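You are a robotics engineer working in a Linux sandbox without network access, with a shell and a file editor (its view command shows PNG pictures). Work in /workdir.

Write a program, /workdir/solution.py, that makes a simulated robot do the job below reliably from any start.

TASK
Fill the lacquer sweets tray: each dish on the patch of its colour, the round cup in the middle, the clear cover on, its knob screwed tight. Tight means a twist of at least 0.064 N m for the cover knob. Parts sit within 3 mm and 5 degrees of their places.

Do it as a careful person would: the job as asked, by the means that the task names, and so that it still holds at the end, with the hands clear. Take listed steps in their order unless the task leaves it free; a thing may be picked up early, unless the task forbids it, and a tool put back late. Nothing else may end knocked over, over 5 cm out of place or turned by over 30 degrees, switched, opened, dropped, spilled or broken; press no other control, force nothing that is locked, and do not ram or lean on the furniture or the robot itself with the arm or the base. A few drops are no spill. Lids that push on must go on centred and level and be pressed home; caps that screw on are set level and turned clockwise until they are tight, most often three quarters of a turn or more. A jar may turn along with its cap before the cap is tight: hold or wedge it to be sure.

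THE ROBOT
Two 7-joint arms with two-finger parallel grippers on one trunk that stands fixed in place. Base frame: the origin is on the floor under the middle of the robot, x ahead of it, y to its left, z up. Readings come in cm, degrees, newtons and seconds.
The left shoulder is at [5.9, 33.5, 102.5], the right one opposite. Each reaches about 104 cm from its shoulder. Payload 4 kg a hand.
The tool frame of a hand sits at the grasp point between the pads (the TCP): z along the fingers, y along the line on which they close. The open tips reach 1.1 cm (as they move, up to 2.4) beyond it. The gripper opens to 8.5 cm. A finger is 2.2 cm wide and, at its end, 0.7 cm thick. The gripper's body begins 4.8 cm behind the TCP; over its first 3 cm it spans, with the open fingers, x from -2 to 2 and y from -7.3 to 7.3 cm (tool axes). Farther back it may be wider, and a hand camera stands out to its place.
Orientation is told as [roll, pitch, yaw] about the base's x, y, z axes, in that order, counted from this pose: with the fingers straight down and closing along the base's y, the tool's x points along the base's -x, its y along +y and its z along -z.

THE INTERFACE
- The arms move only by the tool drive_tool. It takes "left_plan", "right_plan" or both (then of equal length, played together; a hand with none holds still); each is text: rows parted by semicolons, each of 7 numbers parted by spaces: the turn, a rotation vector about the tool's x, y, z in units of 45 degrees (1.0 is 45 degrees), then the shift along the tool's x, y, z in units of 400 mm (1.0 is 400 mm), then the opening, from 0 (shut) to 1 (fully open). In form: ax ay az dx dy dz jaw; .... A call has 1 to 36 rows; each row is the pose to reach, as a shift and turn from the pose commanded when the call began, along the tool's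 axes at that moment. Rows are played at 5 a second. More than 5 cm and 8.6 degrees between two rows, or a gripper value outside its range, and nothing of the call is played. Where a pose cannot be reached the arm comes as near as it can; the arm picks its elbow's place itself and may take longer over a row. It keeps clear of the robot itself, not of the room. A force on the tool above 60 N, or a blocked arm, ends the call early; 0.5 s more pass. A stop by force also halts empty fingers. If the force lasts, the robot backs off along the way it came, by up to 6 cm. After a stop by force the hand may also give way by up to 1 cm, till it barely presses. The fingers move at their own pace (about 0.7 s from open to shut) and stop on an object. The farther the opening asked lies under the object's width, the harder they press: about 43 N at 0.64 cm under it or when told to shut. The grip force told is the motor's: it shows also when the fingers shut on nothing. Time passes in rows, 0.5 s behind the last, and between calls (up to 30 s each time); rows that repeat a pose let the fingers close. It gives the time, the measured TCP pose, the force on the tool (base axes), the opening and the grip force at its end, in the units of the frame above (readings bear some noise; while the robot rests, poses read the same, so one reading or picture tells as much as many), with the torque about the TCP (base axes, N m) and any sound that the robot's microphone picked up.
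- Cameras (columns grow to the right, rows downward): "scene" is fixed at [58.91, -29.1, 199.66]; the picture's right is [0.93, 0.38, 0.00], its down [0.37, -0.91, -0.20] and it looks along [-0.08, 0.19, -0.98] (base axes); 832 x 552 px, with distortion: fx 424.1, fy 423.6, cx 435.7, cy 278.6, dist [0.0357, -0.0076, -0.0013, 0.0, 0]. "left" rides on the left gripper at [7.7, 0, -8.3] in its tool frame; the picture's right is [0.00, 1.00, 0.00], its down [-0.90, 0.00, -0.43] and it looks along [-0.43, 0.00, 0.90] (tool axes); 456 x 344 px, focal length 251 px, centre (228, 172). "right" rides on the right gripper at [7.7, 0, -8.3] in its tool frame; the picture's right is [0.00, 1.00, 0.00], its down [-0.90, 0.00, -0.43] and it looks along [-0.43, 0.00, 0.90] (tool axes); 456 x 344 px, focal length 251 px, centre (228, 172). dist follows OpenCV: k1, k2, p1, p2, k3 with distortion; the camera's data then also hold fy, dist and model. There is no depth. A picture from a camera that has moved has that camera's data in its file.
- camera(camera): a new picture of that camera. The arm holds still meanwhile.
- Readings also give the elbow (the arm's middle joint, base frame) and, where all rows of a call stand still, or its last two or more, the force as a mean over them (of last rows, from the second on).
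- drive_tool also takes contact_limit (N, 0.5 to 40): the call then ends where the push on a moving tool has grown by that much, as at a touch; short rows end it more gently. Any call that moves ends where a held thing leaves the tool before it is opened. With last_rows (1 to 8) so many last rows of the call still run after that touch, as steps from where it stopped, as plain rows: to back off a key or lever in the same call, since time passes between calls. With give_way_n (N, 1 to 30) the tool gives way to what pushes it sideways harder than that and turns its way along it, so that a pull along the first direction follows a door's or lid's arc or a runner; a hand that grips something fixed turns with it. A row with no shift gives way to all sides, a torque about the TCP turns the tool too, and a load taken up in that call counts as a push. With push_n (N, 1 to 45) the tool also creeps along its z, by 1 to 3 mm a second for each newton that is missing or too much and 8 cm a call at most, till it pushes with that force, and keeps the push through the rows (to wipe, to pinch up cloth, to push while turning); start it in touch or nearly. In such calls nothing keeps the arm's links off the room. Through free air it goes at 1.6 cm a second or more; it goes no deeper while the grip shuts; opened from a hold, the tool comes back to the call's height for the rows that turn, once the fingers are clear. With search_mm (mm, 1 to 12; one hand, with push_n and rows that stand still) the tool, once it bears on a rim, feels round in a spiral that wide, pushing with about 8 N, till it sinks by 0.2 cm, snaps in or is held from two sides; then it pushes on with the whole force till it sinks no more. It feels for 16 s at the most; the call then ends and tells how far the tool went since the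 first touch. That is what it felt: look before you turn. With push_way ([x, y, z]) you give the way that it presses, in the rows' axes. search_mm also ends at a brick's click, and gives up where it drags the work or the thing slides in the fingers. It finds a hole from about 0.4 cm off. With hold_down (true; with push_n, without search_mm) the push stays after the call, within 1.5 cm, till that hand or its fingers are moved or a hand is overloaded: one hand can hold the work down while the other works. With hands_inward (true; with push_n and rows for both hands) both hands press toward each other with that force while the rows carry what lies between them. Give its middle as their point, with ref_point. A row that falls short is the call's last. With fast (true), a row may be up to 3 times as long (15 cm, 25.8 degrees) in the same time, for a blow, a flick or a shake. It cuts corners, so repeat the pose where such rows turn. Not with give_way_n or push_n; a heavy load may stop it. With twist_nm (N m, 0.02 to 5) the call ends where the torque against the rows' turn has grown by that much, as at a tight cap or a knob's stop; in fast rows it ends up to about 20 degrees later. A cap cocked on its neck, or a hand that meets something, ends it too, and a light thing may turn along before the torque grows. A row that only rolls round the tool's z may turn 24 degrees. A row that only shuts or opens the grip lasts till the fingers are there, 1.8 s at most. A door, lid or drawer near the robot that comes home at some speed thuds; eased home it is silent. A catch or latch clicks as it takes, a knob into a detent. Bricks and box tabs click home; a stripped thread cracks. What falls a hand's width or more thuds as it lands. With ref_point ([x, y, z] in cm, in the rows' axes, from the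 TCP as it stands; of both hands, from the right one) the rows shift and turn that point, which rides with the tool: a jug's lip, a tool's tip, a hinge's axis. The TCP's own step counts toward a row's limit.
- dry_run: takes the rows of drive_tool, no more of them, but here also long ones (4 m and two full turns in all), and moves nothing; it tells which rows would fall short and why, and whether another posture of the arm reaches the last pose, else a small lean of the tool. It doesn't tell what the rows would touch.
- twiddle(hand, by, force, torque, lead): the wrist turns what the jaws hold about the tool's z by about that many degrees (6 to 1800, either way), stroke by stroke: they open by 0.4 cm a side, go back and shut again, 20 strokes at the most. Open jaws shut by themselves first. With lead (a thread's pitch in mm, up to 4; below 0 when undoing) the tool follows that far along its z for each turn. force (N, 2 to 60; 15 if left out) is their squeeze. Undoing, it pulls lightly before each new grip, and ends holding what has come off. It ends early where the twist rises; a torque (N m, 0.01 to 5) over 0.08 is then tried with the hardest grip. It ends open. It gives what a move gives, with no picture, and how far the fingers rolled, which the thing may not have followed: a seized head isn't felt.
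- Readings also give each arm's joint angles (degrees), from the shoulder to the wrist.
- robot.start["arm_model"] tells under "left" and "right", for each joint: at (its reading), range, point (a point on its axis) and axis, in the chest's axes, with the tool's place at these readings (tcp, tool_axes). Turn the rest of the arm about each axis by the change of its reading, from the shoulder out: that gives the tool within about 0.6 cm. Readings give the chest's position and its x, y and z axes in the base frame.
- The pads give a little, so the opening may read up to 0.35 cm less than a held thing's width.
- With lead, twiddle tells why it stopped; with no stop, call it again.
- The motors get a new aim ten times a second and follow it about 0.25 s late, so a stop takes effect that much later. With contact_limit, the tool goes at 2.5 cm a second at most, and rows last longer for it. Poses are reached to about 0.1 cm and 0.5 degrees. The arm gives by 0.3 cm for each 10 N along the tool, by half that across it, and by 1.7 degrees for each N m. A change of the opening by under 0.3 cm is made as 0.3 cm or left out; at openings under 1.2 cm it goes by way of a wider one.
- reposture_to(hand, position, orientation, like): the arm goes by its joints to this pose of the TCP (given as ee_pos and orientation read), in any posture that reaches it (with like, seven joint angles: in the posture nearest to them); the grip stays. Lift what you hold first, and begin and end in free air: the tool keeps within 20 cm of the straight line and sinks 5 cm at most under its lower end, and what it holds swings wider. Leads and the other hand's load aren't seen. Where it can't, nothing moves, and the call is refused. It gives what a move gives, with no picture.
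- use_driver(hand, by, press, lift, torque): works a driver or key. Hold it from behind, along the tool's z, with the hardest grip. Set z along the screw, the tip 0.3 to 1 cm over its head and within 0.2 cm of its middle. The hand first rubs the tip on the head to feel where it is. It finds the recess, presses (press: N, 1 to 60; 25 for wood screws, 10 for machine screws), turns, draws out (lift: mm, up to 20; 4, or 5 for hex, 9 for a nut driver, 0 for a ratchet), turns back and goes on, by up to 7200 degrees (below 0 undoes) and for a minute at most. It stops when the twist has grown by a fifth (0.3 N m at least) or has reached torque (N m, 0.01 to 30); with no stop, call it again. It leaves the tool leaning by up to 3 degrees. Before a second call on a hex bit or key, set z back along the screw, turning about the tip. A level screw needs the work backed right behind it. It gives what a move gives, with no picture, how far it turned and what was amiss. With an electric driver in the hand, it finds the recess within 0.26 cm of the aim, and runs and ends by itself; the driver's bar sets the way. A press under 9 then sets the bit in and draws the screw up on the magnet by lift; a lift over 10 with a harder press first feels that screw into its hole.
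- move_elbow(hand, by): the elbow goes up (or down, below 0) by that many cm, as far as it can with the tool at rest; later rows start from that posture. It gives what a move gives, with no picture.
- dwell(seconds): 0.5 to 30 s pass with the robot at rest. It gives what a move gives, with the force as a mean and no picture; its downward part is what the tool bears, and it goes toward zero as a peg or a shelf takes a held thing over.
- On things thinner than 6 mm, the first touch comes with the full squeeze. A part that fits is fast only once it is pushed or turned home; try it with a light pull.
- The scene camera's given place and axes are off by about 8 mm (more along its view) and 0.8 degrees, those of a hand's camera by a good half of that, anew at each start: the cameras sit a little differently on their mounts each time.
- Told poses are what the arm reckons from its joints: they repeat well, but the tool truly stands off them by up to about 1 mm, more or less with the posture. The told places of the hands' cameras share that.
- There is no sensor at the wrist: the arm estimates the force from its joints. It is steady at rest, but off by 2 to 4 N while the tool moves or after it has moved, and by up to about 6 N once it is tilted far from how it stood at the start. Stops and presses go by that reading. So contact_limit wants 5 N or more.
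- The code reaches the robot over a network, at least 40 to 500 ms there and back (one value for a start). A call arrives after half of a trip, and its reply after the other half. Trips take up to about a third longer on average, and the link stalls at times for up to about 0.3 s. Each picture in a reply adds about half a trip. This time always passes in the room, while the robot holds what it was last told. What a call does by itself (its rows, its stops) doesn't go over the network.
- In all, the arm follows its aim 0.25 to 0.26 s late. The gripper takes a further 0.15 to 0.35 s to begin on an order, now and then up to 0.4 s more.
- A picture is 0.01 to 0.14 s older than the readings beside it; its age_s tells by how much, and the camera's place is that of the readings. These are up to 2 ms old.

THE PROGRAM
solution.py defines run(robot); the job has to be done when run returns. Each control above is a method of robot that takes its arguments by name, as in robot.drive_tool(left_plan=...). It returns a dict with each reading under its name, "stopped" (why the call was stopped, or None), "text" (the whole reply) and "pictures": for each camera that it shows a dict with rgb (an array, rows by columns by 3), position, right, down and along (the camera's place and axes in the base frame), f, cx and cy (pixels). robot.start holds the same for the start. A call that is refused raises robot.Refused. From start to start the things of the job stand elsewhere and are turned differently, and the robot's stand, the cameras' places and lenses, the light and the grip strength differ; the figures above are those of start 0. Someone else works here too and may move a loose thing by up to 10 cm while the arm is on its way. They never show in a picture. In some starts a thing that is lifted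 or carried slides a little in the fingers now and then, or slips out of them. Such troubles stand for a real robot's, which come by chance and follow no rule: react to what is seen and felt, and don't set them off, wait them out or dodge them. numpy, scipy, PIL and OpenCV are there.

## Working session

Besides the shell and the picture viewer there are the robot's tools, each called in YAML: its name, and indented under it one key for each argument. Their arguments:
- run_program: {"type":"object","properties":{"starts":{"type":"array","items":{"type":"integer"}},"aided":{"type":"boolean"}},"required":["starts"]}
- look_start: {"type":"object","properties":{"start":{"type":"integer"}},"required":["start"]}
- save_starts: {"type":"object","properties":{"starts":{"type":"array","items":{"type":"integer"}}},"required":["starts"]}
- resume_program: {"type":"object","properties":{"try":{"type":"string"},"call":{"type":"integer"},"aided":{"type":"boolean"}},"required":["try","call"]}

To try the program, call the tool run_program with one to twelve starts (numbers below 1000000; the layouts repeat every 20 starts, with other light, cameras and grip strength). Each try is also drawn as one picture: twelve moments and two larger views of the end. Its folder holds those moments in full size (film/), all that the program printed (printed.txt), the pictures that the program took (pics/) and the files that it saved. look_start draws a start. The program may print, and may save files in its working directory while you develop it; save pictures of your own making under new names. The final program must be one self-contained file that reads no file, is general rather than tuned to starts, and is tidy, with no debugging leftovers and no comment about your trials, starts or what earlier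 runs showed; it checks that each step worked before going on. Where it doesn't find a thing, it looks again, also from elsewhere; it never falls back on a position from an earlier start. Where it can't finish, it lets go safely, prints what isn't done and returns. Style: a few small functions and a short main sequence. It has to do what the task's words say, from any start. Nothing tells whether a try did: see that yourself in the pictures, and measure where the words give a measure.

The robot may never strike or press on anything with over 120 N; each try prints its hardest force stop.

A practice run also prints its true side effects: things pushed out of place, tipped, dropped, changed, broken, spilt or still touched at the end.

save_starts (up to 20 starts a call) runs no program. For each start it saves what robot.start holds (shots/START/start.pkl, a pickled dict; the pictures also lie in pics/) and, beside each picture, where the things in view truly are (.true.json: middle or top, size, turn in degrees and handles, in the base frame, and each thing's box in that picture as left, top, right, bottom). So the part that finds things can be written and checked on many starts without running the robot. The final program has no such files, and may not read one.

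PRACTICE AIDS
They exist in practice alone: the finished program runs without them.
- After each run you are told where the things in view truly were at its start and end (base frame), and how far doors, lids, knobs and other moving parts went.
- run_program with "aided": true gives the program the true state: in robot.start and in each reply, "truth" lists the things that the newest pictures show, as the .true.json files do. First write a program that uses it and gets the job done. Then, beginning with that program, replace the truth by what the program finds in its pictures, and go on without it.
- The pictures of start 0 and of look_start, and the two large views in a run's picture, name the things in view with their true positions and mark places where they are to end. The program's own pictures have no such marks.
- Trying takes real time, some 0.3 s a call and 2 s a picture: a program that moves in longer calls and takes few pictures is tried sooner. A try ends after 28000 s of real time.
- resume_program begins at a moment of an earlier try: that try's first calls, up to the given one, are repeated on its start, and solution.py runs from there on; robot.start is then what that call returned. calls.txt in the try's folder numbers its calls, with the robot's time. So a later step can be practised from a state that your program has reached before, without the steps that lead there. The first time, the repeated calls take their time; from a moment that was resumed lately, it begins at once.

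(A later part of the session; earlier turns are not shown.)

```bash
cd /workdir; ls; wc -l src/*.py; cat build.sh; cat src/a_geometry.py
```

```text
build.sh
clean.py
col.py
dev.py
ex1.py
ex2.py
ex3.py
ex3b.py
ex4.py
hm.py
lib0.py
m2.py
m3.py
m4.py
m5.npy
m5b.npy
meas.py
pics
runs
sheet.py
shots
solution.py
src
start0
t1.py
t2.py
t3.py
t4.py
t5.py
t6.py
t7.py
t8.py
tune.py
v
  192 src/a_geometry.py
  143 src/b_vision.py
  107 src/c_hand.py
   92 src/d_table.py
  131 src/e_travel.py
  232 src/f_job.py
   76 src/z_debug.py
  973 total
#!/bin/bash
cd /workdir; cat src/[a-y]_*.py > clean.py
if [ "$1" = clean ]; then cp clean.py solution.py; else cat clean.py src/z_debug.py > solution.py; fi
python -c "exec(open('solution.py').read())" && wc -l clean.py
"""Fill the lacquer sweets tray, put its cover on and screw the knob tight.

Each hand calibrates its camera on the tray. Parts are found by fitting their outlines to the hand
cameras' pictures: before each grip, in the hand, and again after they are set down.
Lengths are in cm and angles in degrees. A pose is a 4x4 matrix; a thing's origin is under its middle.
"""
import itertools
from collections import namedtuple

import cv2
import numpy as np
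from numpy.linalg import inv, norm
from scipy import ndimage
from scipy.optimize import least_squares
from scipy.spatial import cKDTree
from scipy.spatial.transform import Rotation

TABLE = 82.0        # height of the table top
FLOOR = 0.8         # the tray's floor, and the ledge that bears the cover, over the table
BOSS = 5.27         # the brass disc that bears the knob, over the cover's foot
STUD = 6.0          # the tip of the threaded stud, over the cover's foot
MID = 5.73          # from the tray's middle to the middle of a dish
PATCHES = ('red', 'yellow', 'green', 'pink', 'blue', 'purple')      # anticlockwise round the tray
COLOURS = {         # hue, its spread, and chroma, with the table taken as white
    'red': (1, 12, .55), 'yellow': (46, 9, .65), 'green': (127, 28, .30), 'pink': (336, 16, .35),
    'blue': (222, 18, .48), 'purple': (268, 20, .38), 'brass': (36, 12, .30), 'date': (13, 14, .18)}


class Trouble(Exception):
    """A step cannot be done."""


# ---------------------------------------------------------------- poses

DOWN = np.diag([-1., 1, -1, 1])     # the tool's axes with the fingers straight down


def frame(shift=(0, 0, 0), turn=(0, 0, 0)):
    pose = np.eye(4)
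    pose[:3, :3] = cv2.Rodrigues(np.radians(np.array(turn, float)))[0]
    pose[:3, 3] = shift
    return pose


def upright(x, y, z, yaw=0.):
    return frame((x, y, z), (0, 0, yaw))


def apply(pose, points):
    return np.asarray(points) @ pose[:3, :3].T + pose[:3, 3]


def raised(pose, height):
    return upright(0, 0, height) @ pose


def turn_of(pose):
    return Rotation.from_matrix(pose[:3, :3]).as_rotvec(degrees=True)


def yaw_of(pose):
    return np.degrees(np.arctan2(pose[1, 0] - pose[0, 1], pose[0, 0] + pose[1, 1]))


def tilt_of(pose):
    return np.degrees(np.arccos(np.clip(pose[2, 2], -1, 1)))


def apart(pose, other):
    """The level distance between two poses."""
    return norm(pose[:2, 3] - other[:2, 3])


def wrap(angle):
    return (angle + 180) % 360 - 180


def unit(vectors):
    return vectors / norm(vectors, axis=-1, keepdims=True)


# ---------------------------------------------------------------- shapes

# Points on an outline, with the colour on their left. An edge shows only while the wall under or
# over it faces the camera by a cosine between low and high.
Edges = namedtuple('Edges', 'at along colour low high')
RIM, FOOT, PAINTED = (-1, .05), (.25, 1), (-1, 1)


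def arc(radius, start=0, end=360, count=48):
    angles = np.radians(np.linspace(start, end, count + 1))
    return radius * np.c_[np.cos(angles), np.sin(angles)]


def sector(inner, outer, gap):
    """The four sides of a sixth of a ring, set in by gap from the dividing lines."""
    near, far = (30 - np.degrees(np.arcsin(gap / radius)) for radius in (inner, outer))
    back, front = arc(outer, -far, far, 22), arc(inner, near, -near, 8)
    sides = [back, np.linspace(back[-1], front[0], 17), front, np.linspace(front[-1], back[0], 17)]
    return [side[1:-1] - (MID, 0) for side in sides]


def outline(lines, height, colour, facing, hole=False):
    lines = [line[::-1] if hole else line for line in lines]
    at = np.vstack([(line[1:] + line[:-1]) / 2 for line in lines])
    along = unit(np.vstack([np.diff(line, axis=0) for line in lines]))
    full = lambda value: np.full(len(at), value)
    return Edges(np.c_[at, full(height)], np.c_[along, full(0)], full(colour), *map(full, facing))


def join(*parts):
    return Edges(*map(np.concatenate, zip(*parts)))


def moved(edges, pose):
    return edges._replace(at=apply(pose, edges.at), along=edges.along @ pose[:3, :3].T)


def only(edges, chosen):
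    return Edges(*(column[chosen] for column in edges))


def prism(points, low, high):
    return np.vstack([np.c_[points, np.full(len(points), z)] for z in np.linspace(low, high, int(high - low) + 2)])


class Thing:
    """edges: what is fitted; key: the height of the edges searched for; body: points on its surface;
    width and grip: where the pads hold it, and their tips' height over its foot;
    seat: its place in the tray; rest: its pose in the tray, while it sits on its seat."""

    def __init__(self, name, edges, key, body, width=None, grip=None, seat=None, is_round=True):
        self.name, self.edges, self.key, self.body, self.opaque = name, edges, key, body, body
        self.width, self.grip, self.seat, self.is_round = width, grip, seat, is_round
        self.radius, self.height = norm(body[:, :2], axis=1).max(), body[:, 2].max()
        self.pose, self.rest = None, None


def seat_of(colour):
    return upright(0, 0, FLOOR, 60 * PATCHES.index(colour)) @ upright(MID, 0, 0)


def make_dish(colour):
    outer, inner = sector(3.11, 8.55, .26), sector(3.40, 8.26, .55)
    edges = join(outline(outer, 3., colour, RIM), outline(inner, 3., colour, RIM, hole=True),
                 outline(outer, 0., colour, FOOT))
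    return Thing(colour + ' dish', edges, 3., prism(np.vstack(outer)[::2] * 1.04, 0, 3.), 5.64, 1.6, seat_of(colour), False)


def make_cup():
    edges = join(outline([arc(2.88)], 4.4, 'white', RIM), outline([arc(2.57)], 4.4, 'date', FOOT),
                 outline([arc(2.57)], 4.4, 'white', (.1, 1), hole=True))
    return Thing('cup', edges, 4.4, prism(arc(2.9, count=24), 0, 4.4), 5.8, 3.25, upright(0, 0, FLOOR))


def make_knob():
    edges = join(outline([arc(1.46)], 2.5, 'brass', RIM), outline([arc(1.46)], 1.3, 'brass', (.05, .45)),
                 outline([arc(1.07)], .1, 'brass', (.42, 1)))
    return Thing('knob', edges, 2.5, prism(arc(1.5, count=12), 0, 3.), 2.95, 1.1)


def make_cover():
    outer, inner, disc = [arc(9.42, count=96)], [arc(9.17, count=96)], [arc(1.39)]
    edges = join(outline(outer, .45, 'brass', RIM), outline(outer, 0., 'brass', (.05, 1)),
                 outline(inner, .1, 'brass', (.05, 1), hole=True), outline(inner, .3, 'brass', RIM, hole=True),
                 outline(disc, BOSS, 'brass', RIM), outline(disc, 4.85, 'brass', (.05, 1)))
    boss = prism(arc(1.4, count=12), 4.8, STUD)
    body = np.vstack([prism(arc(9.4), 0, 3.8), prism(arc(7, count=24), 4.7, 4.7), prism(arc(4, count=16), 5, 5), boss])
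    cover = Thing('cover', edges, .25, body, 2.95, BOSS + 1.3, upright(0, 0, FLOOR))
    cover.opaque = boss[boss[:, 2] < BOSS + .2]
    return cover


def add_knob(cover, knob):
    """From now on the knob is the cover's handle."""
    cover.opaque = knob.body + (0, 0, BOSS + .2)
    cover.edges, cover.body = only(cover.edges, cover.edges.at[:, 2] < 1), np.vstack([cover.body, cover.opaque])
    cover.height = cover.body[:, 2].max()


def tray_edges(dishes):
    """The tray's outline, its bare patches, and the rims of the dishes that are in it."""
    parts = [outline([arc(9.68, count=96)], .75, 'black', (-.4, .15)), outline([arc(9.03, count=96)], 1.93, 'black', (-1, -.6)),
             outline([arc(9.68, count=96)], .05, 'black', (.45, 1))]
    for colour, dish in zip(PATCHES, dishes):
        patch = outline(sector(3.96, 7.8, .77), .05, colour, PAINTED)
        parts.append(moved(patch, dish.seat) if dish.rest is None else moved(only(dish.edges, dish.edges.at[:, 2] > 1), dish.rest))
    return join(*parts)


def make_tray(dishes):
    return Thing('tray', tray_edges(dishes), FLOOR, prism(arc(9.5), 0, 2.), is_round=False)
```

```bash
cd /workdir; cat src/b_vision.py src/c_hand.py
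```

```text
# ---------------------------------------------------------------- seeing

FLAT = (9, 9, 0, 0, 0, 90)          # how freely a fit may shift and turn a thing that stands on a known level
LOOSE = (9, 9, 1.5, 15, 15, 90)     # ... and one that may lie anyhow


def tip_length(width):
    """How far the finger tips reach beyond the TCP at this opening."""
    return np.sqrt(5.71 ** 2 - (width / 2 - .49) ** 2) - 3.25


def finger_hulls(width):
    pad = [(1.1, 0, 0), (1.1, .8, 0), (1.1, 1.4, 2), (1.1, 0, 4), (1.1, 1.6, 4)]
    link = [(1.5, 1, 3.6), (1.5, 3, 4.6), (2, 4.5, 7.2), (2, -.5, 7), (1.5, 0, 4)]
    return [np.array([(front * x, side * (width / 2 + y), z - tip_length(width)) for x, y, z in part for front in (-1, 1)])
            for part in (pad, link) for side in (-1, 1)]


def sample(image, spots):
    spots = spots.astype(np.float32)
    return cv2.remap(image, spots[..., 0], spots[..., 1], cv2.INTER_LINEAR)


class View:
    """A picture from a hand's camera, white-balanced on the table."""

    def __init__(self, picture, hand):
        rgb = cv2.GaussianBlur(picture['rgb'].astype(np.float32), (0, 0), .6)
        bright = rgb.max(axis=2)
        pale = (rgb.min(axis=2) > .7 * bright) & (bright > .5 * np.percentile(bright, 95))
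        self.rgb = rgb / (np.median(rgb[pale], axis=0) if pale.any() else np.float32(160))
        self.hue, saturation, self.value = cv2.split(cv2.cvtColor(self.rgb, cv2.COLOR_RGB2HSV))
        self.chroma = saturation * self.value
        self.focal, self.centre = picture['f'], np.array([picture['cx'], picture['cy']]) - .5
        self.tool, self.eye, self.width, self.layers = hand.pose, hand.pose @ hand.camera, hand.width, {}

    def project(self, points):
        local = (points - self.eye[:3, 3]) @ self.eye[:3, :3]
        return local[..., :2] / np.maximum(local[..., 2:], .5) * self.focal + self.centre

    def likeness(self, colour):
        """How strongly each pixel shows a colour: about 1 on it, 0 off it."""
        if colour not in self.layers:
            if colour == 'black':
                layer = np.clip(1.5 - 1.6 * self.value - 2 * self.chroma, 0, 1)
            elif colour == 'glass':
                layer = np.clip(2.2 - 2 * self.value - 6 * self.chroma, 0, 1.2)
            elif colour == 'white':
                layer = np.clip(self.value - 2 * self.chroma, 0, 1.5) ** 3
            else:
                hue, spread, chroma = COLOURS[colour]
                strength = self.chroma / chroma
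                layer = np.exp(-(wrap(self.hue - hue) / spread) ** 2) * np.clip(np.minimum(strength, 3.2 - 1.2 * strength), 0, 1.2)
            self.layers[colour] = layer.astype(np.float32)
        return self.layers[colour]

    def cover_heights(self, things):
        """For each pixel, the height under which the fingers or these things may hide what is there."""
        heights = np.zeros(self.value.shape, np.float32)
        hulls = sorted((apply(thing.pose, thing.opaque) for thing in things), key=lambda hull: hull[:, 2].max())
        tops = [hull[:, 2].max() - .4 for hull in hulls] + [999] * 4
        for hull, top in zip(hulls + [apply(self.tool, hull) for hull in finger_hulls(self.width)], tops):
            cv2.fillConvexPoly(heights, cv2.convexHull(self.project(hull).round().astype(np.int32)), float(top))
        heights[[0, -1]] = heights[:, [0, -1]] = 999
        return cv2.dilate(heights, np.ones((7, 7)))


def shows(edges, view, heights):
    """Which of these edges (in the base frame) face the camera, and which of those are in plain sight."""
    facing = (np.cross(edges.along, (0, 0, 1)) * unit(view.eye[:3, 3] - edges.at)).sum(axis=1)
    facing = (facing >= edges.low) & (facing <= edges.high)
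    column, row = np.clip(view.project(edges.at).round(), 0, np.array(heights.shape[::-1]) - 1).astype(int).T
    return facing, facing & (edges.at[:, 2] > heights[row, column])


def match(edges, view, reach):
    """Search reach pixels across each edge for its step in colour: the spots, their normals, and which were found."""
    spots = view.project(edges.at)
    normals = unit(view.project(edges.at + .01 * edges.along) - spots)[:, ::-1] * (-1, 1)
    steps = np.arange(-int(2 * reach) - 4, int(2 * reach) + 5) / 2
    scan = spots[:, None] + normals[:, None] * steps[:, None]
    rgb, like = sample(view.rgb, scan), np.zeros(scan.shape[:2], np.float32)
    for colour in np.unique(edges.colour):
        like[edges.colour == colour] = sample(view.likeness(colour), scan[edges.colour == colour])
    slope = norm(rgb[:, 5:-1] - rgb[:, 1:-5], axis=2)
    before, here, after = slope[:, :-2], slope[:, 1:-1], slope[:, 2:]
    inside, outside, steps = like[:, 1:-7], like[:, 7:-1], steps[4:-4]
    good = (here >= before) & (here > after) & (here > .04) & (inside > 1.25 * outside + .08)
    merit = good * np.sqrt(here * np.abs(inside - outside)) * np.exp(-(steps / reach) ** 2)
    best = np.arange(len(spots)), merit.argmax(axis=1)
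    between = .25 * (before - after)[best] / np.minimum((before - 2 * here + after)[best], -1e-6)
    return spots + normals * (steps[best[1]] + np.clip(between, -.5, .5))[:, None], normals, good[best]


def fit(view, thing, start, heights, freedom=FLAT, reach=.5):
    """Fit a thing's edges to a view from a pose within reach cm: the pose, and the share of edges that agree."""
    freedom = np.array(freedom, float) * (1, 1, 1, 1, 1, not thing.is_round)
    free, change = np.flatnonzero(freedom), np.zeros(6)
    posed = lambda change: start @ frame(change[:3], change[3:])
    pixels = view.focal / norm(start[:3, 3] - view.eye[:3, 3])
    for radius in np.geomspace(max(reach * pixels, 2.), 2., 7):
        facing, seen = shows(moved(thing.edges, posed(change)), view, heights)
        if seen.sum() < max(15, .25 * facing.sum()):
            return start, 0.
        edges = only(thing.edges, seen)
        spots, normals, found = match(moved(edges, posed(change)), view, radius)
        misses = lambda change: ((view.project(apply(posed(change), edges.at)) - spots) * normals).sum(axis=1)
        slopes = np.array([misses(change + .01 * np.eye(6)[k]) - misses(change) for k in free]).T / .01
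        for _ in range(3):
            weighted = slopes.T * found / (1 + (misses(change) / (.25 * radius)) ** 2)
            stiffness = 2. / freedom[free] ** 2
            change[free] -= np.linalg.solve(weighted @ slopes + np.diag(stiffness), weighted @ misses(change) + stiffness * change[free])
    agree = found & (np.abs(misses(change)) < max(.9, .07 * pixels))
    groups = [agree[edges.colour == colour] for colour in np.unique(edges.colour)]
    shares = [max(group.mean(), .03) for group in groups if len(group) >= 8] or [.03]
    return posed(change), np.exp(np.mean(np.log(shares))) * min(1, seen.sum() / facing.sum() + .4)


def guesses(view, thing, level, count=4, cell=.2):
    """The likeliest poses of a thing standing on a level: its outline matched against the view seen from above."""
    middle = view.eye[:3, 3] + view.eye[:3, 2] * (level - view.eye[2, 3]) / view.eye[2, 2]
    span = np.arange(-1, 1, cell / (view.eye[2, 3] - level)) * (view.eye[2, 3] - level)
    grid = np.stack(np.meshgrid(middle[0] + span, middle[1] + span, [level + thing.key], indexing='ij'), -1)[:, :, 0]
    edges = only(thing.edges, np.abs(thing.edges.at[:, 2] - thing.key) < .3)
    layers = {colour: cv2.GaussianBlur(sample(view.likeness(colour), view.project(grid)), (0, 0), .7) for colour in set(edges.colour)}
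    half, peaks = int(thing.radius / cell) + 6, []
    for yaw in np.arange(0, 360, 360 if thing.is_round else 8):
        turned, response = moved(edges, upright(0, 0, 0, yaw)), 0
        for colour, layer in layers.items():
            part, kernel = only(turned, turned.colour == colour), np.zeros((2 * half + 1,) * 2, np.float32)
            for offset, weight in ((.12, 1), (-.3, -1)):
                spots = (part.at + offset * np.cross((0, 0, 1), part.along))[:, :2] / cell + half
                np.add.at(kernel, tuple(spots.round().astype(int).T), weight)
            response = response + cv2.filter2D(layer, -1, kernel, borderType=cv2.BORDER_CONSTANT)
        tops = np.argwhere((response == cv2.dilate(response, np.ones((9, 9)))) & (response > max(.5 * response.max(), 3)))
        peaks += [(response[i, j], *grid[i, j, :2], yaw) for i, j in tops]
    chosen = []
    for _, x, y, yaw in sorted(peaks, reverse=True)[:200]:
        if all(np.hypot(x - a, y - b) > .8 or abs(wrap(yaw - c)) > 20 for a, b, c in chosen):
            chosen.append((x, y, yaw))
    return [upright(x, y, level, yaw) for x, y, yaw in chosen[:count]]


# ---------------------------------------------------------------- the hands

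SLACK = 1.0         # how much wider than a thing the fingers open


def between(start, goal, turn=None, step=2.5):
    """Poses a row apart from start to goal, turning about the vertical by turn, or else the short way."""
    turn = wrap(yaw_of(goal) - yaw_of(start)) if turn is None else turn
    lean, shift = turn_of(goal @ upright(0, 0, 0, -turn) @ inv(start)), goal[:3, 3] - start[:3, 3]
    count = 1 + int(max(norm(shift) / step, (abs(turn) + norm(lean)) / 7.5))
    axes = frame(turn=turn_of(start))
    return [frame(start[:3, 3] + share * shift, share * lean) @ axes @ upright(0, 0, 0, share * turn)
            for share in np.arange(1, count + 1) / count]


def hand_points(width):
    """Points on the underside of a hand: fingers, body and camera."""
    fingers = [(x, side * (width / 2 + y), z - tip_length(width))
               for x in (-1, 1) for side in (-1, 1) for y, z in ((.4, 0), (1., 1.2), (1.4, 3))]
    body = [(x, y, 4.8) for x in (-2, 2) for y in np.linspace(-7.3, 7.3, 7)]
    camera = [(x, y, 6.5) for x in (-10, -7.5, -5, 4) for y in np.linspace(-4.5, 4.5, 5)]
    return np.array(fingers + body + camera)


class Hand:
    """One arm. Its pose has z up, y along the jaws and the camera toward -x; aim is the pose last commanded."""

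    def __init__(self, robot, side):
        self.robot, self.side, self.sign = robot, side, 1 if side == 'left' else -1
        self.shoulder = frame(np.add(robot.start['chest position'], robot.start['arm_model'][side]['point'][1]))
        self.read(robot.start)
        picture, eye = robot.start['pictures'][side], np.eye(4)
        eye[:3] = np.transpose([picture[key] for key in ('right', 'down', 'along', 'position')])
        self.camera = inv(self.pose) @ frame(eye[:3, 3], turn_of(eye))
        self.aim, self.opening, self.load, self.hold = self.pose, 8.5, None, None

    def read(self, reply):
        axes = Rotation.from_euler('xyz', reply[self.side + '_orientation'], degrees=True)
        self.pose = frame(reply[self.side + '_ee_pos'], axes.as_rotvec(degrees=True))
        self.width, self.squeeze, self.stopped = reply[self.side + '_width'], reply[self.side + '_grasp_force'], reply['stopped']
        roughly = 170 - reply[self.side + '_joint angles'][6]
        self.wound = roughly + wrap(self.winding(self.pose) - roughly)

    def bearing(self, pose):
        x, y = pose[:2, 3] - self.shoulder[:2, 3]
        return np.degrees(np.arctan2(y, x))

    def winding(self, pose):
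        """How far the wrist is wound at a pose; its joint allows 0 to 360 degrees."""
        return self.sign * (yaw_of(pose) - self.bearing(pose)) % 360

    def station(self, x, y, z, wound):
        """The nearest level pose in reach, with the wrist wound so far."""
        way = np.array([x, y]) - self.shoulder[:2, 3]
        spot = upright(*(self.shoulder[:2, 3] + unit(way) * min(norm(way), np.interp(z, (92, 104, 112), (70.4, 64, 57)))), z)
        return spot @ upright(0, 0, 0, self.bearing(spot) + self.sign * wound)

    def play(self, rows, **guards):
        """Play rows of (turn, shift) in the hand's axes, and notice if the load is gone."""
        plan = ';'.join(' '.join(f'{value:.5f}' for value in (*(DOWN[:3, :3] @ turn / 45), *(DOWN[:3, :3] @ shift / 40), self.opening / 8.5))
                        for turn, shift in rows)
        self.read(self.robot.drive_tool(**{self.side + '_plan': plan}, **guards))
        self.aim = self.aim @ frame(*rows[-1][::-1])
        error = inv(self.aim) @ self.pose
        trust = 1 if self.stopped or norm(error[:3, 3]) > .25 or norm(turn_of(error)) > 1.5 else .25
        self.aim = self.aim @ frame(trust * error[:3, 3], trust * turn_of(error))
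        if self.load:
            self.load.pose = self.pose @ self.hold
            if self.squeeze < 6:
                lost, self.load = self.load, None
                raise Trouble(f'the {lost.name} slipped out of the fingers')

    def follow(self, path, **guards):
        for first in range(0, len(path), 20):
            steps = [inv(self.aim) @ pose for pose in path[first:first + 20]]
            self.play([(turn_of(step), step[:3, 3]) for step in steps], **guards)
            if self.stopped:
                break

    def move(self, goal, step=2., **guards):
        self.follow(between(self.aim, goal, step=step), **guards)

    def rise(self, height):
        self.move(self.aim @ upright(0, 0, height))

    def roll(self, angle, pace=24., wait=0, **guards):
        """Turn clockwise about the fingers' axis; gives how far it went."""
        before, shares = self.wound, np.linspace(0, 1, int(np.ceil(abs(angle) / pace)) + 1)[1:]
        self.play([((0, 0, -angle * share), (0, 0, 0)) for share in np.r_[np.zeros(wait), shares]], **guards)
        return self.sign * (before - self.wound)

    def set_jaws(self, opening):
        self.opening = opening
        self.play([((0, 0, 0), (0, 0, 0))])

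    def grip(self, thing):
        self.set_jaws(thing.width - .9)
        if self.squeeze < 10 or abs(self.width - thing.width) > .45:
            self.set_jaws(thing.width + SLACK)
            raise Trouble(f'the fingers missed the {thing.name}')
        self.load, self.hold = thing, inv(self.pose) @ thing.pose

    def release(self):
        thing, self.load = self.load, None
        self.set_jaws(thing.width + SLACK)
```

```bash
cd /workdir; cat src/d_table.py src/e_travel.py
```

```text
# ---------------------------------------------------------------- the table

SURE = .55          # the share of a thing's edges that must agree with a close view


class Table:
    """The hands, the things of the job, and the space that anything else on the table may fill."""

    def __init__(self, robot):
        self.robot, self.hands = robot, [Hand(robot, 'left'), Hand(robot, 'right')]
        self.dishes = [make_dish(colour) for colour in PATCHES]
        self.tray, self.cup, self.cover, self.knob = make_tray(self.dishes), make_cup(), make_cover(), make_knob()
        self.things = [self.tray, *self.dishes, self.cup, self.cover, self.knob]
        self.cells = np.moveaxis(np.mgrid[10:100, -80:80, TABLE:TABLE + 22], 0, -1)
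        self.solid, self.mapped = np.ones(self.cells.shape[:3], bool), False

    def others(self, *left_out):
        return [thing for thing in self.things if thing.pose is not None and thing not in left_out]

    def carve(self, view):
        """Whatever lies between the camera and bare table is empty."""
        bare = (view.value > .62) & (view.chroma < .13) & (view.cover_heights(self.others()) == 0)
        spots = view.project(self.cells).reshape(len(self.cells), -1, 2)
        self.solid &= sample(cv2.erode(bare.astype(np.float32), np.ones((3, 3))), spots).reshape(self.solid.shape) < .9

    def top(self):
        """Which cells lie on the table top."""
        labels = ndimage.label(~self.solid[..., 0])[0]
        bare = np.argwhere(labels == np.bincount(labels[labels > 0]).argmax())
        inside = cv2.fillConvexPoly(np.zeros(labels.shape, np.uint8), cv2.convexHull(bare[:, ::-1].astype(np.int32)), 1)
        return inside > 0

    def obstacles(self, *left_out):
        """A search tree over everything that stands on the table."""
        clouds = [apply(thing.pose, thing.body) for thing in self.others(*left_out)]
        if self.mapped:
            standing = np.logical_and.accumulate(self.solid, axis=2) & ndimage.binary_erosion(self.top(), iterations=2)[..., None]
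            clouds.append(self.cells[ndimage.binary_dilation(standing, np.ones((3, 3, 1)))])
        return cKDTree(np.vstack(clouds + [np.zeros((1, 3))]))

    def clear_under(self, thing):
        """A thing of the job explains the cells that it stands on."""
        cloud = cKDTree(apply(thing.pose, np.vstack([thing.body * share for share in np.linspace(0, 1, 8)]))[:, :2])
        self.solid[cloud.query(self.cells[:, :, 0, :2])[0] < 1.5] = False

    def look(self, hand):
        picture = self.robot.camera(camera=hand.side)['pictures'][hand.side]
        view = View(picture, hand)
        if self.mapped:
            self.carve(view)
        return view

    def level_at(self, thing, pose):
        in_tray = thing is not self.tray and self.tray.pose is not None and apart(pose, self.tray.pose) < 8
        return TABLE + FLOOR * in_tray

    def hiding(self, view, thing):
        """What may hide this thing in a view. The tray hides nothing that stands in it."""
        return view.cover_heights(self.others(thing, self.tray))

    def refit(self, view, thing, start, heights):
        """The best pose near start: standing on the level there or, if that fits far better, lying anyhow."""
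        standing = upright(*start[:2, 3], self.level_at(thing, start), yaw_of(start))
        pose, score = fit(view, thing, standing, heights, reach=.8)
        if score < .8 and thing not in (self.tray, self.knob):
            loose, loose_score = fit(view, thing, start, heights, LOOSE, .8)
            if loose_score > max(score + .2, SURE) and loose[2, 3] > TABLE - .3:
                return loose, loose_score
        return pose, score

    def search(self, view, thing):
        heights = self.hiding(view, thing)
        results = [] if thing.pose is None else [self.refit(view, thing, thing.pose, heights)]
        if not results or results[0][1] < SURE:
            results += [self.refit(view, thing, guess, heights) for guess in guesses(view, thing, TABLE)]
        return max(results, key=lambda result: result[1], default=(None, 0.))

    def spot(self, view, thing, enough=SURE):
        """Take a thing's pose from a view, if it shows there."""
        pose, score = self.search(view, thing)
        if score >= enough:
            self.put(thing, pose)
        return score >= enough

    def put(self, thing, pose):
        thing.pose = pose
        if thing is self.tray:
            for part in self.things:
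                if part.rest is not None:
                    part.pose = pose @ part.rest


# ---------------------------------------------------------------- getting about

def routes(hand, goal, height):
    """Level ways to a goal, no lower than height, that differ in where the wrist is turned."""
    wound = hand.wound + wrap(hand.winding(goal) - hand.wound)
    wound = wound if -3 < wound < 363 else hand.winding(goal)
    start, end = (np.r_[pose[:2, 3], max(pose[2, 3], height)] for pose in (hand.pose, goal))
    for via in (end, start, (start + end) / 2, (start + end) / 2 - (8, 0, 0), (start + end) / 2 - (16, 0, 0)):
        stops = [(*start, hand.wound), (*via, hand.wound), (*via, wound), (*end, wound)]
        poses = [hand.station(*stop) for stop in stops]
        turns = np.diff([hand.bearing(pose) + hand.sign * stop[3] for pose, stop in zip(poses, stops)])
        yield poses[:1] + [pose for leg in zip(poses, poses[1:], turns) for pose in between(*leg)]


def travel(table, hand, goal):
    """Go to a pose in free air by the lowest way that keeps clear of everything."""
    other = table.hands[hand.side == 'left']
    if apart(hand.pose, goal) > 3 and apart(goal, parking(hand)) > 3:
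        park(table, other)
    points = hand_points(max(hand.width, hand.opening))
    if hand.load:
        points = np.vstack([points, apply(hand.hold, hand.load.body[hand.load.body[:, 2] < .1])])
    obstacles = table.obstacles(hand.load)
    room = lambda path: obstacles.query([apply(pose, points) for pose in path], distance_upper_bound=1.3)[0].min()
    heights = TABLE - points[:, 2].min() + np.r_[4:8:.5, 8:19:2]
    paths = (path for height in heights for path in routes(hand, goal, height))
    path = next((path for path in paths if room(path) > 1.2), None) or next(routes(hand, goal, heights[-1]))
    if path[0][2, 3] > hand.pose[2, 3] + .2:
        hand.move(path[0])
    hand.follow(between(hand.aim, path[0]) + path[1:])
    if hand.stopped or apart(hand.pose, path[-1]) > 1.5:
        raise Trouble(f'the {hand.side} hand did not get through')
    if norm(hand.pose[:3, 3] - goal[:3, 3]) > .3:
        hand.move(goal, contact_limit=10)


def parking(hand):
    return hand.station(40, 44 * hand.sign, 108, 15)


def park(table, hand):
    if norm(hand.pose[:3, 3] - parking(hand)[:3, 3]) > 3:
        travel(table, hand, parking(hand))


def nearest_hand(table, *poses):
    return min(table.hands, key=lambda hand: max(apart(hand.shoulder, pose) for pose in poses))


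def reaches(hand, pose):
    return apart(hand.shoulder, pose) < 70.4


def sweep(table, stops=((45, 22, 20), (52, 25, 100), (58, 25, 180), (52, 45, 150), (40, 44, 15), (32, 8, 20))):
    """Views of the table from many sides."""
    for hand in table.hands:
        for x, y, wound in stops:
            travel(table, hand, hand.station(x, y * hand.sign, 106, wound))
            yield table.look(hand)


def find(table, thing, with_tray=False):
    """Look for a thing from above the place where it was last, then all over the table."""
    def shows_in(view, enough):
        return (not with_tray or table.spot(view, table.tray, enough - .1)) and table.spot(view, thing, enough)

    if thing.pose is not None:
        hand = min(table.hands, key=lambda hand: apart(hand.pose, thing.pose) + 99 * (not reaches(hand, thing.pose)) - 50 * bool(hand.load))
        for height, turn in ((thing.pose[2, 3] + thing.height + 8, 0), (104, 0), (100, 120), (100, 240)):
            travel(table, hand, hand.station(*thing.pose[:2, 3], height, 5 + (np.clip(hand.wound - 5, 0, 349) + turn) % 350))
            if shows_in(table.look(hand), SURE - .05):
                return
    if not any(shows_in(view, SURE - .1) for view in sweep(table)):
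        raise Trouble(f'the {thing.name} was not found')


def calibrate(table, hand):
    """Find how the hand's camera truly sits, from views of the tray all round; gives the views, or None."""
    tray, views, sights = table.tray, [], []
    for shift, wound in (((-3, 5, 19), 10), ((0, -5, 12), 10), ((-4, 0, 12), 100), ((0, 5, 12), 190), ((0, -5, 19), 190)):
        travel(table, hand, hand.station(*tray.pose[:3, 3] + shift, wound))
        views.append(view := table.look(hand))
        if table.spot(view, tray, .25):
            heights = table.hiding(view, tray)
            pose, score = fit(view, tray, tray.pose, heights, LOOSE)
            points = tray.edges.at[shows(moved(tray.edges, pose), view, heights)[1]]
            sights += [(view, points, view.project(apply(pose, points)))] * int(score > SURE)

    def misses(guess):
        for view in views:
            view.eye = view.tool @ hand.camera @ frame(guess[:3], guess[3:6])
        pose = tray.pose @ upright(*guess[6:8], 0, guess[8])
        return np.concatenate([(view.project(apply(pose, points)) - spots).ravel() for view, points, spots in sights] + [guess[:6]])

    result = least_squares(misses, np.zeros(9))
    if len(sights) < 4 or np.std(misses(result.x)) > .6:
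        return None
    hand.camera = hand.camera @ frame(result.x[:3], result.x[3:6])
    table.put(tray, tray.pose @ upright(*result.x[6:8], 0, result.x[8]))
    return views


def survey(table):
    """Calibrate both cameras, find the things of the job, and map what else stands on the table."""
    first = [View(table.robot.start['pictures'][hand.side], hand) for hand in table.hands]
    if not any(table.spot(view, table.tray, .4) for view in first):
        find(table, table.tray)
    views, round_tray = [], []
    for hand, view in zip(table.hands, first):
        for _ in range(3):
            if seen := calibrate(table, hand):
                break
            find(table, table.tray)
        else:
            raise Trouble(f'the {hand.side} camera could not be calibrated')
        view.eye = view.tool @ hand.camera
        travel(table, hand, hand.station(54, 24 * hand.sign, 104, 130))
        views += [view, table.look(hand)]
        park(table, hand)
        views.append(table.look(hand))
        round_tray += seen
    for thing in table.things[1:]:
        pose, score = max((table.search(view, thing) for view in views), key=lambda result: result[1])
        thing.pose = pose if score > .4 else None
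    for view in views + round_tray:
        table.carve(view)
    for thing in table.others():
        table.clear_under(thing)
    table.mapped = True
```

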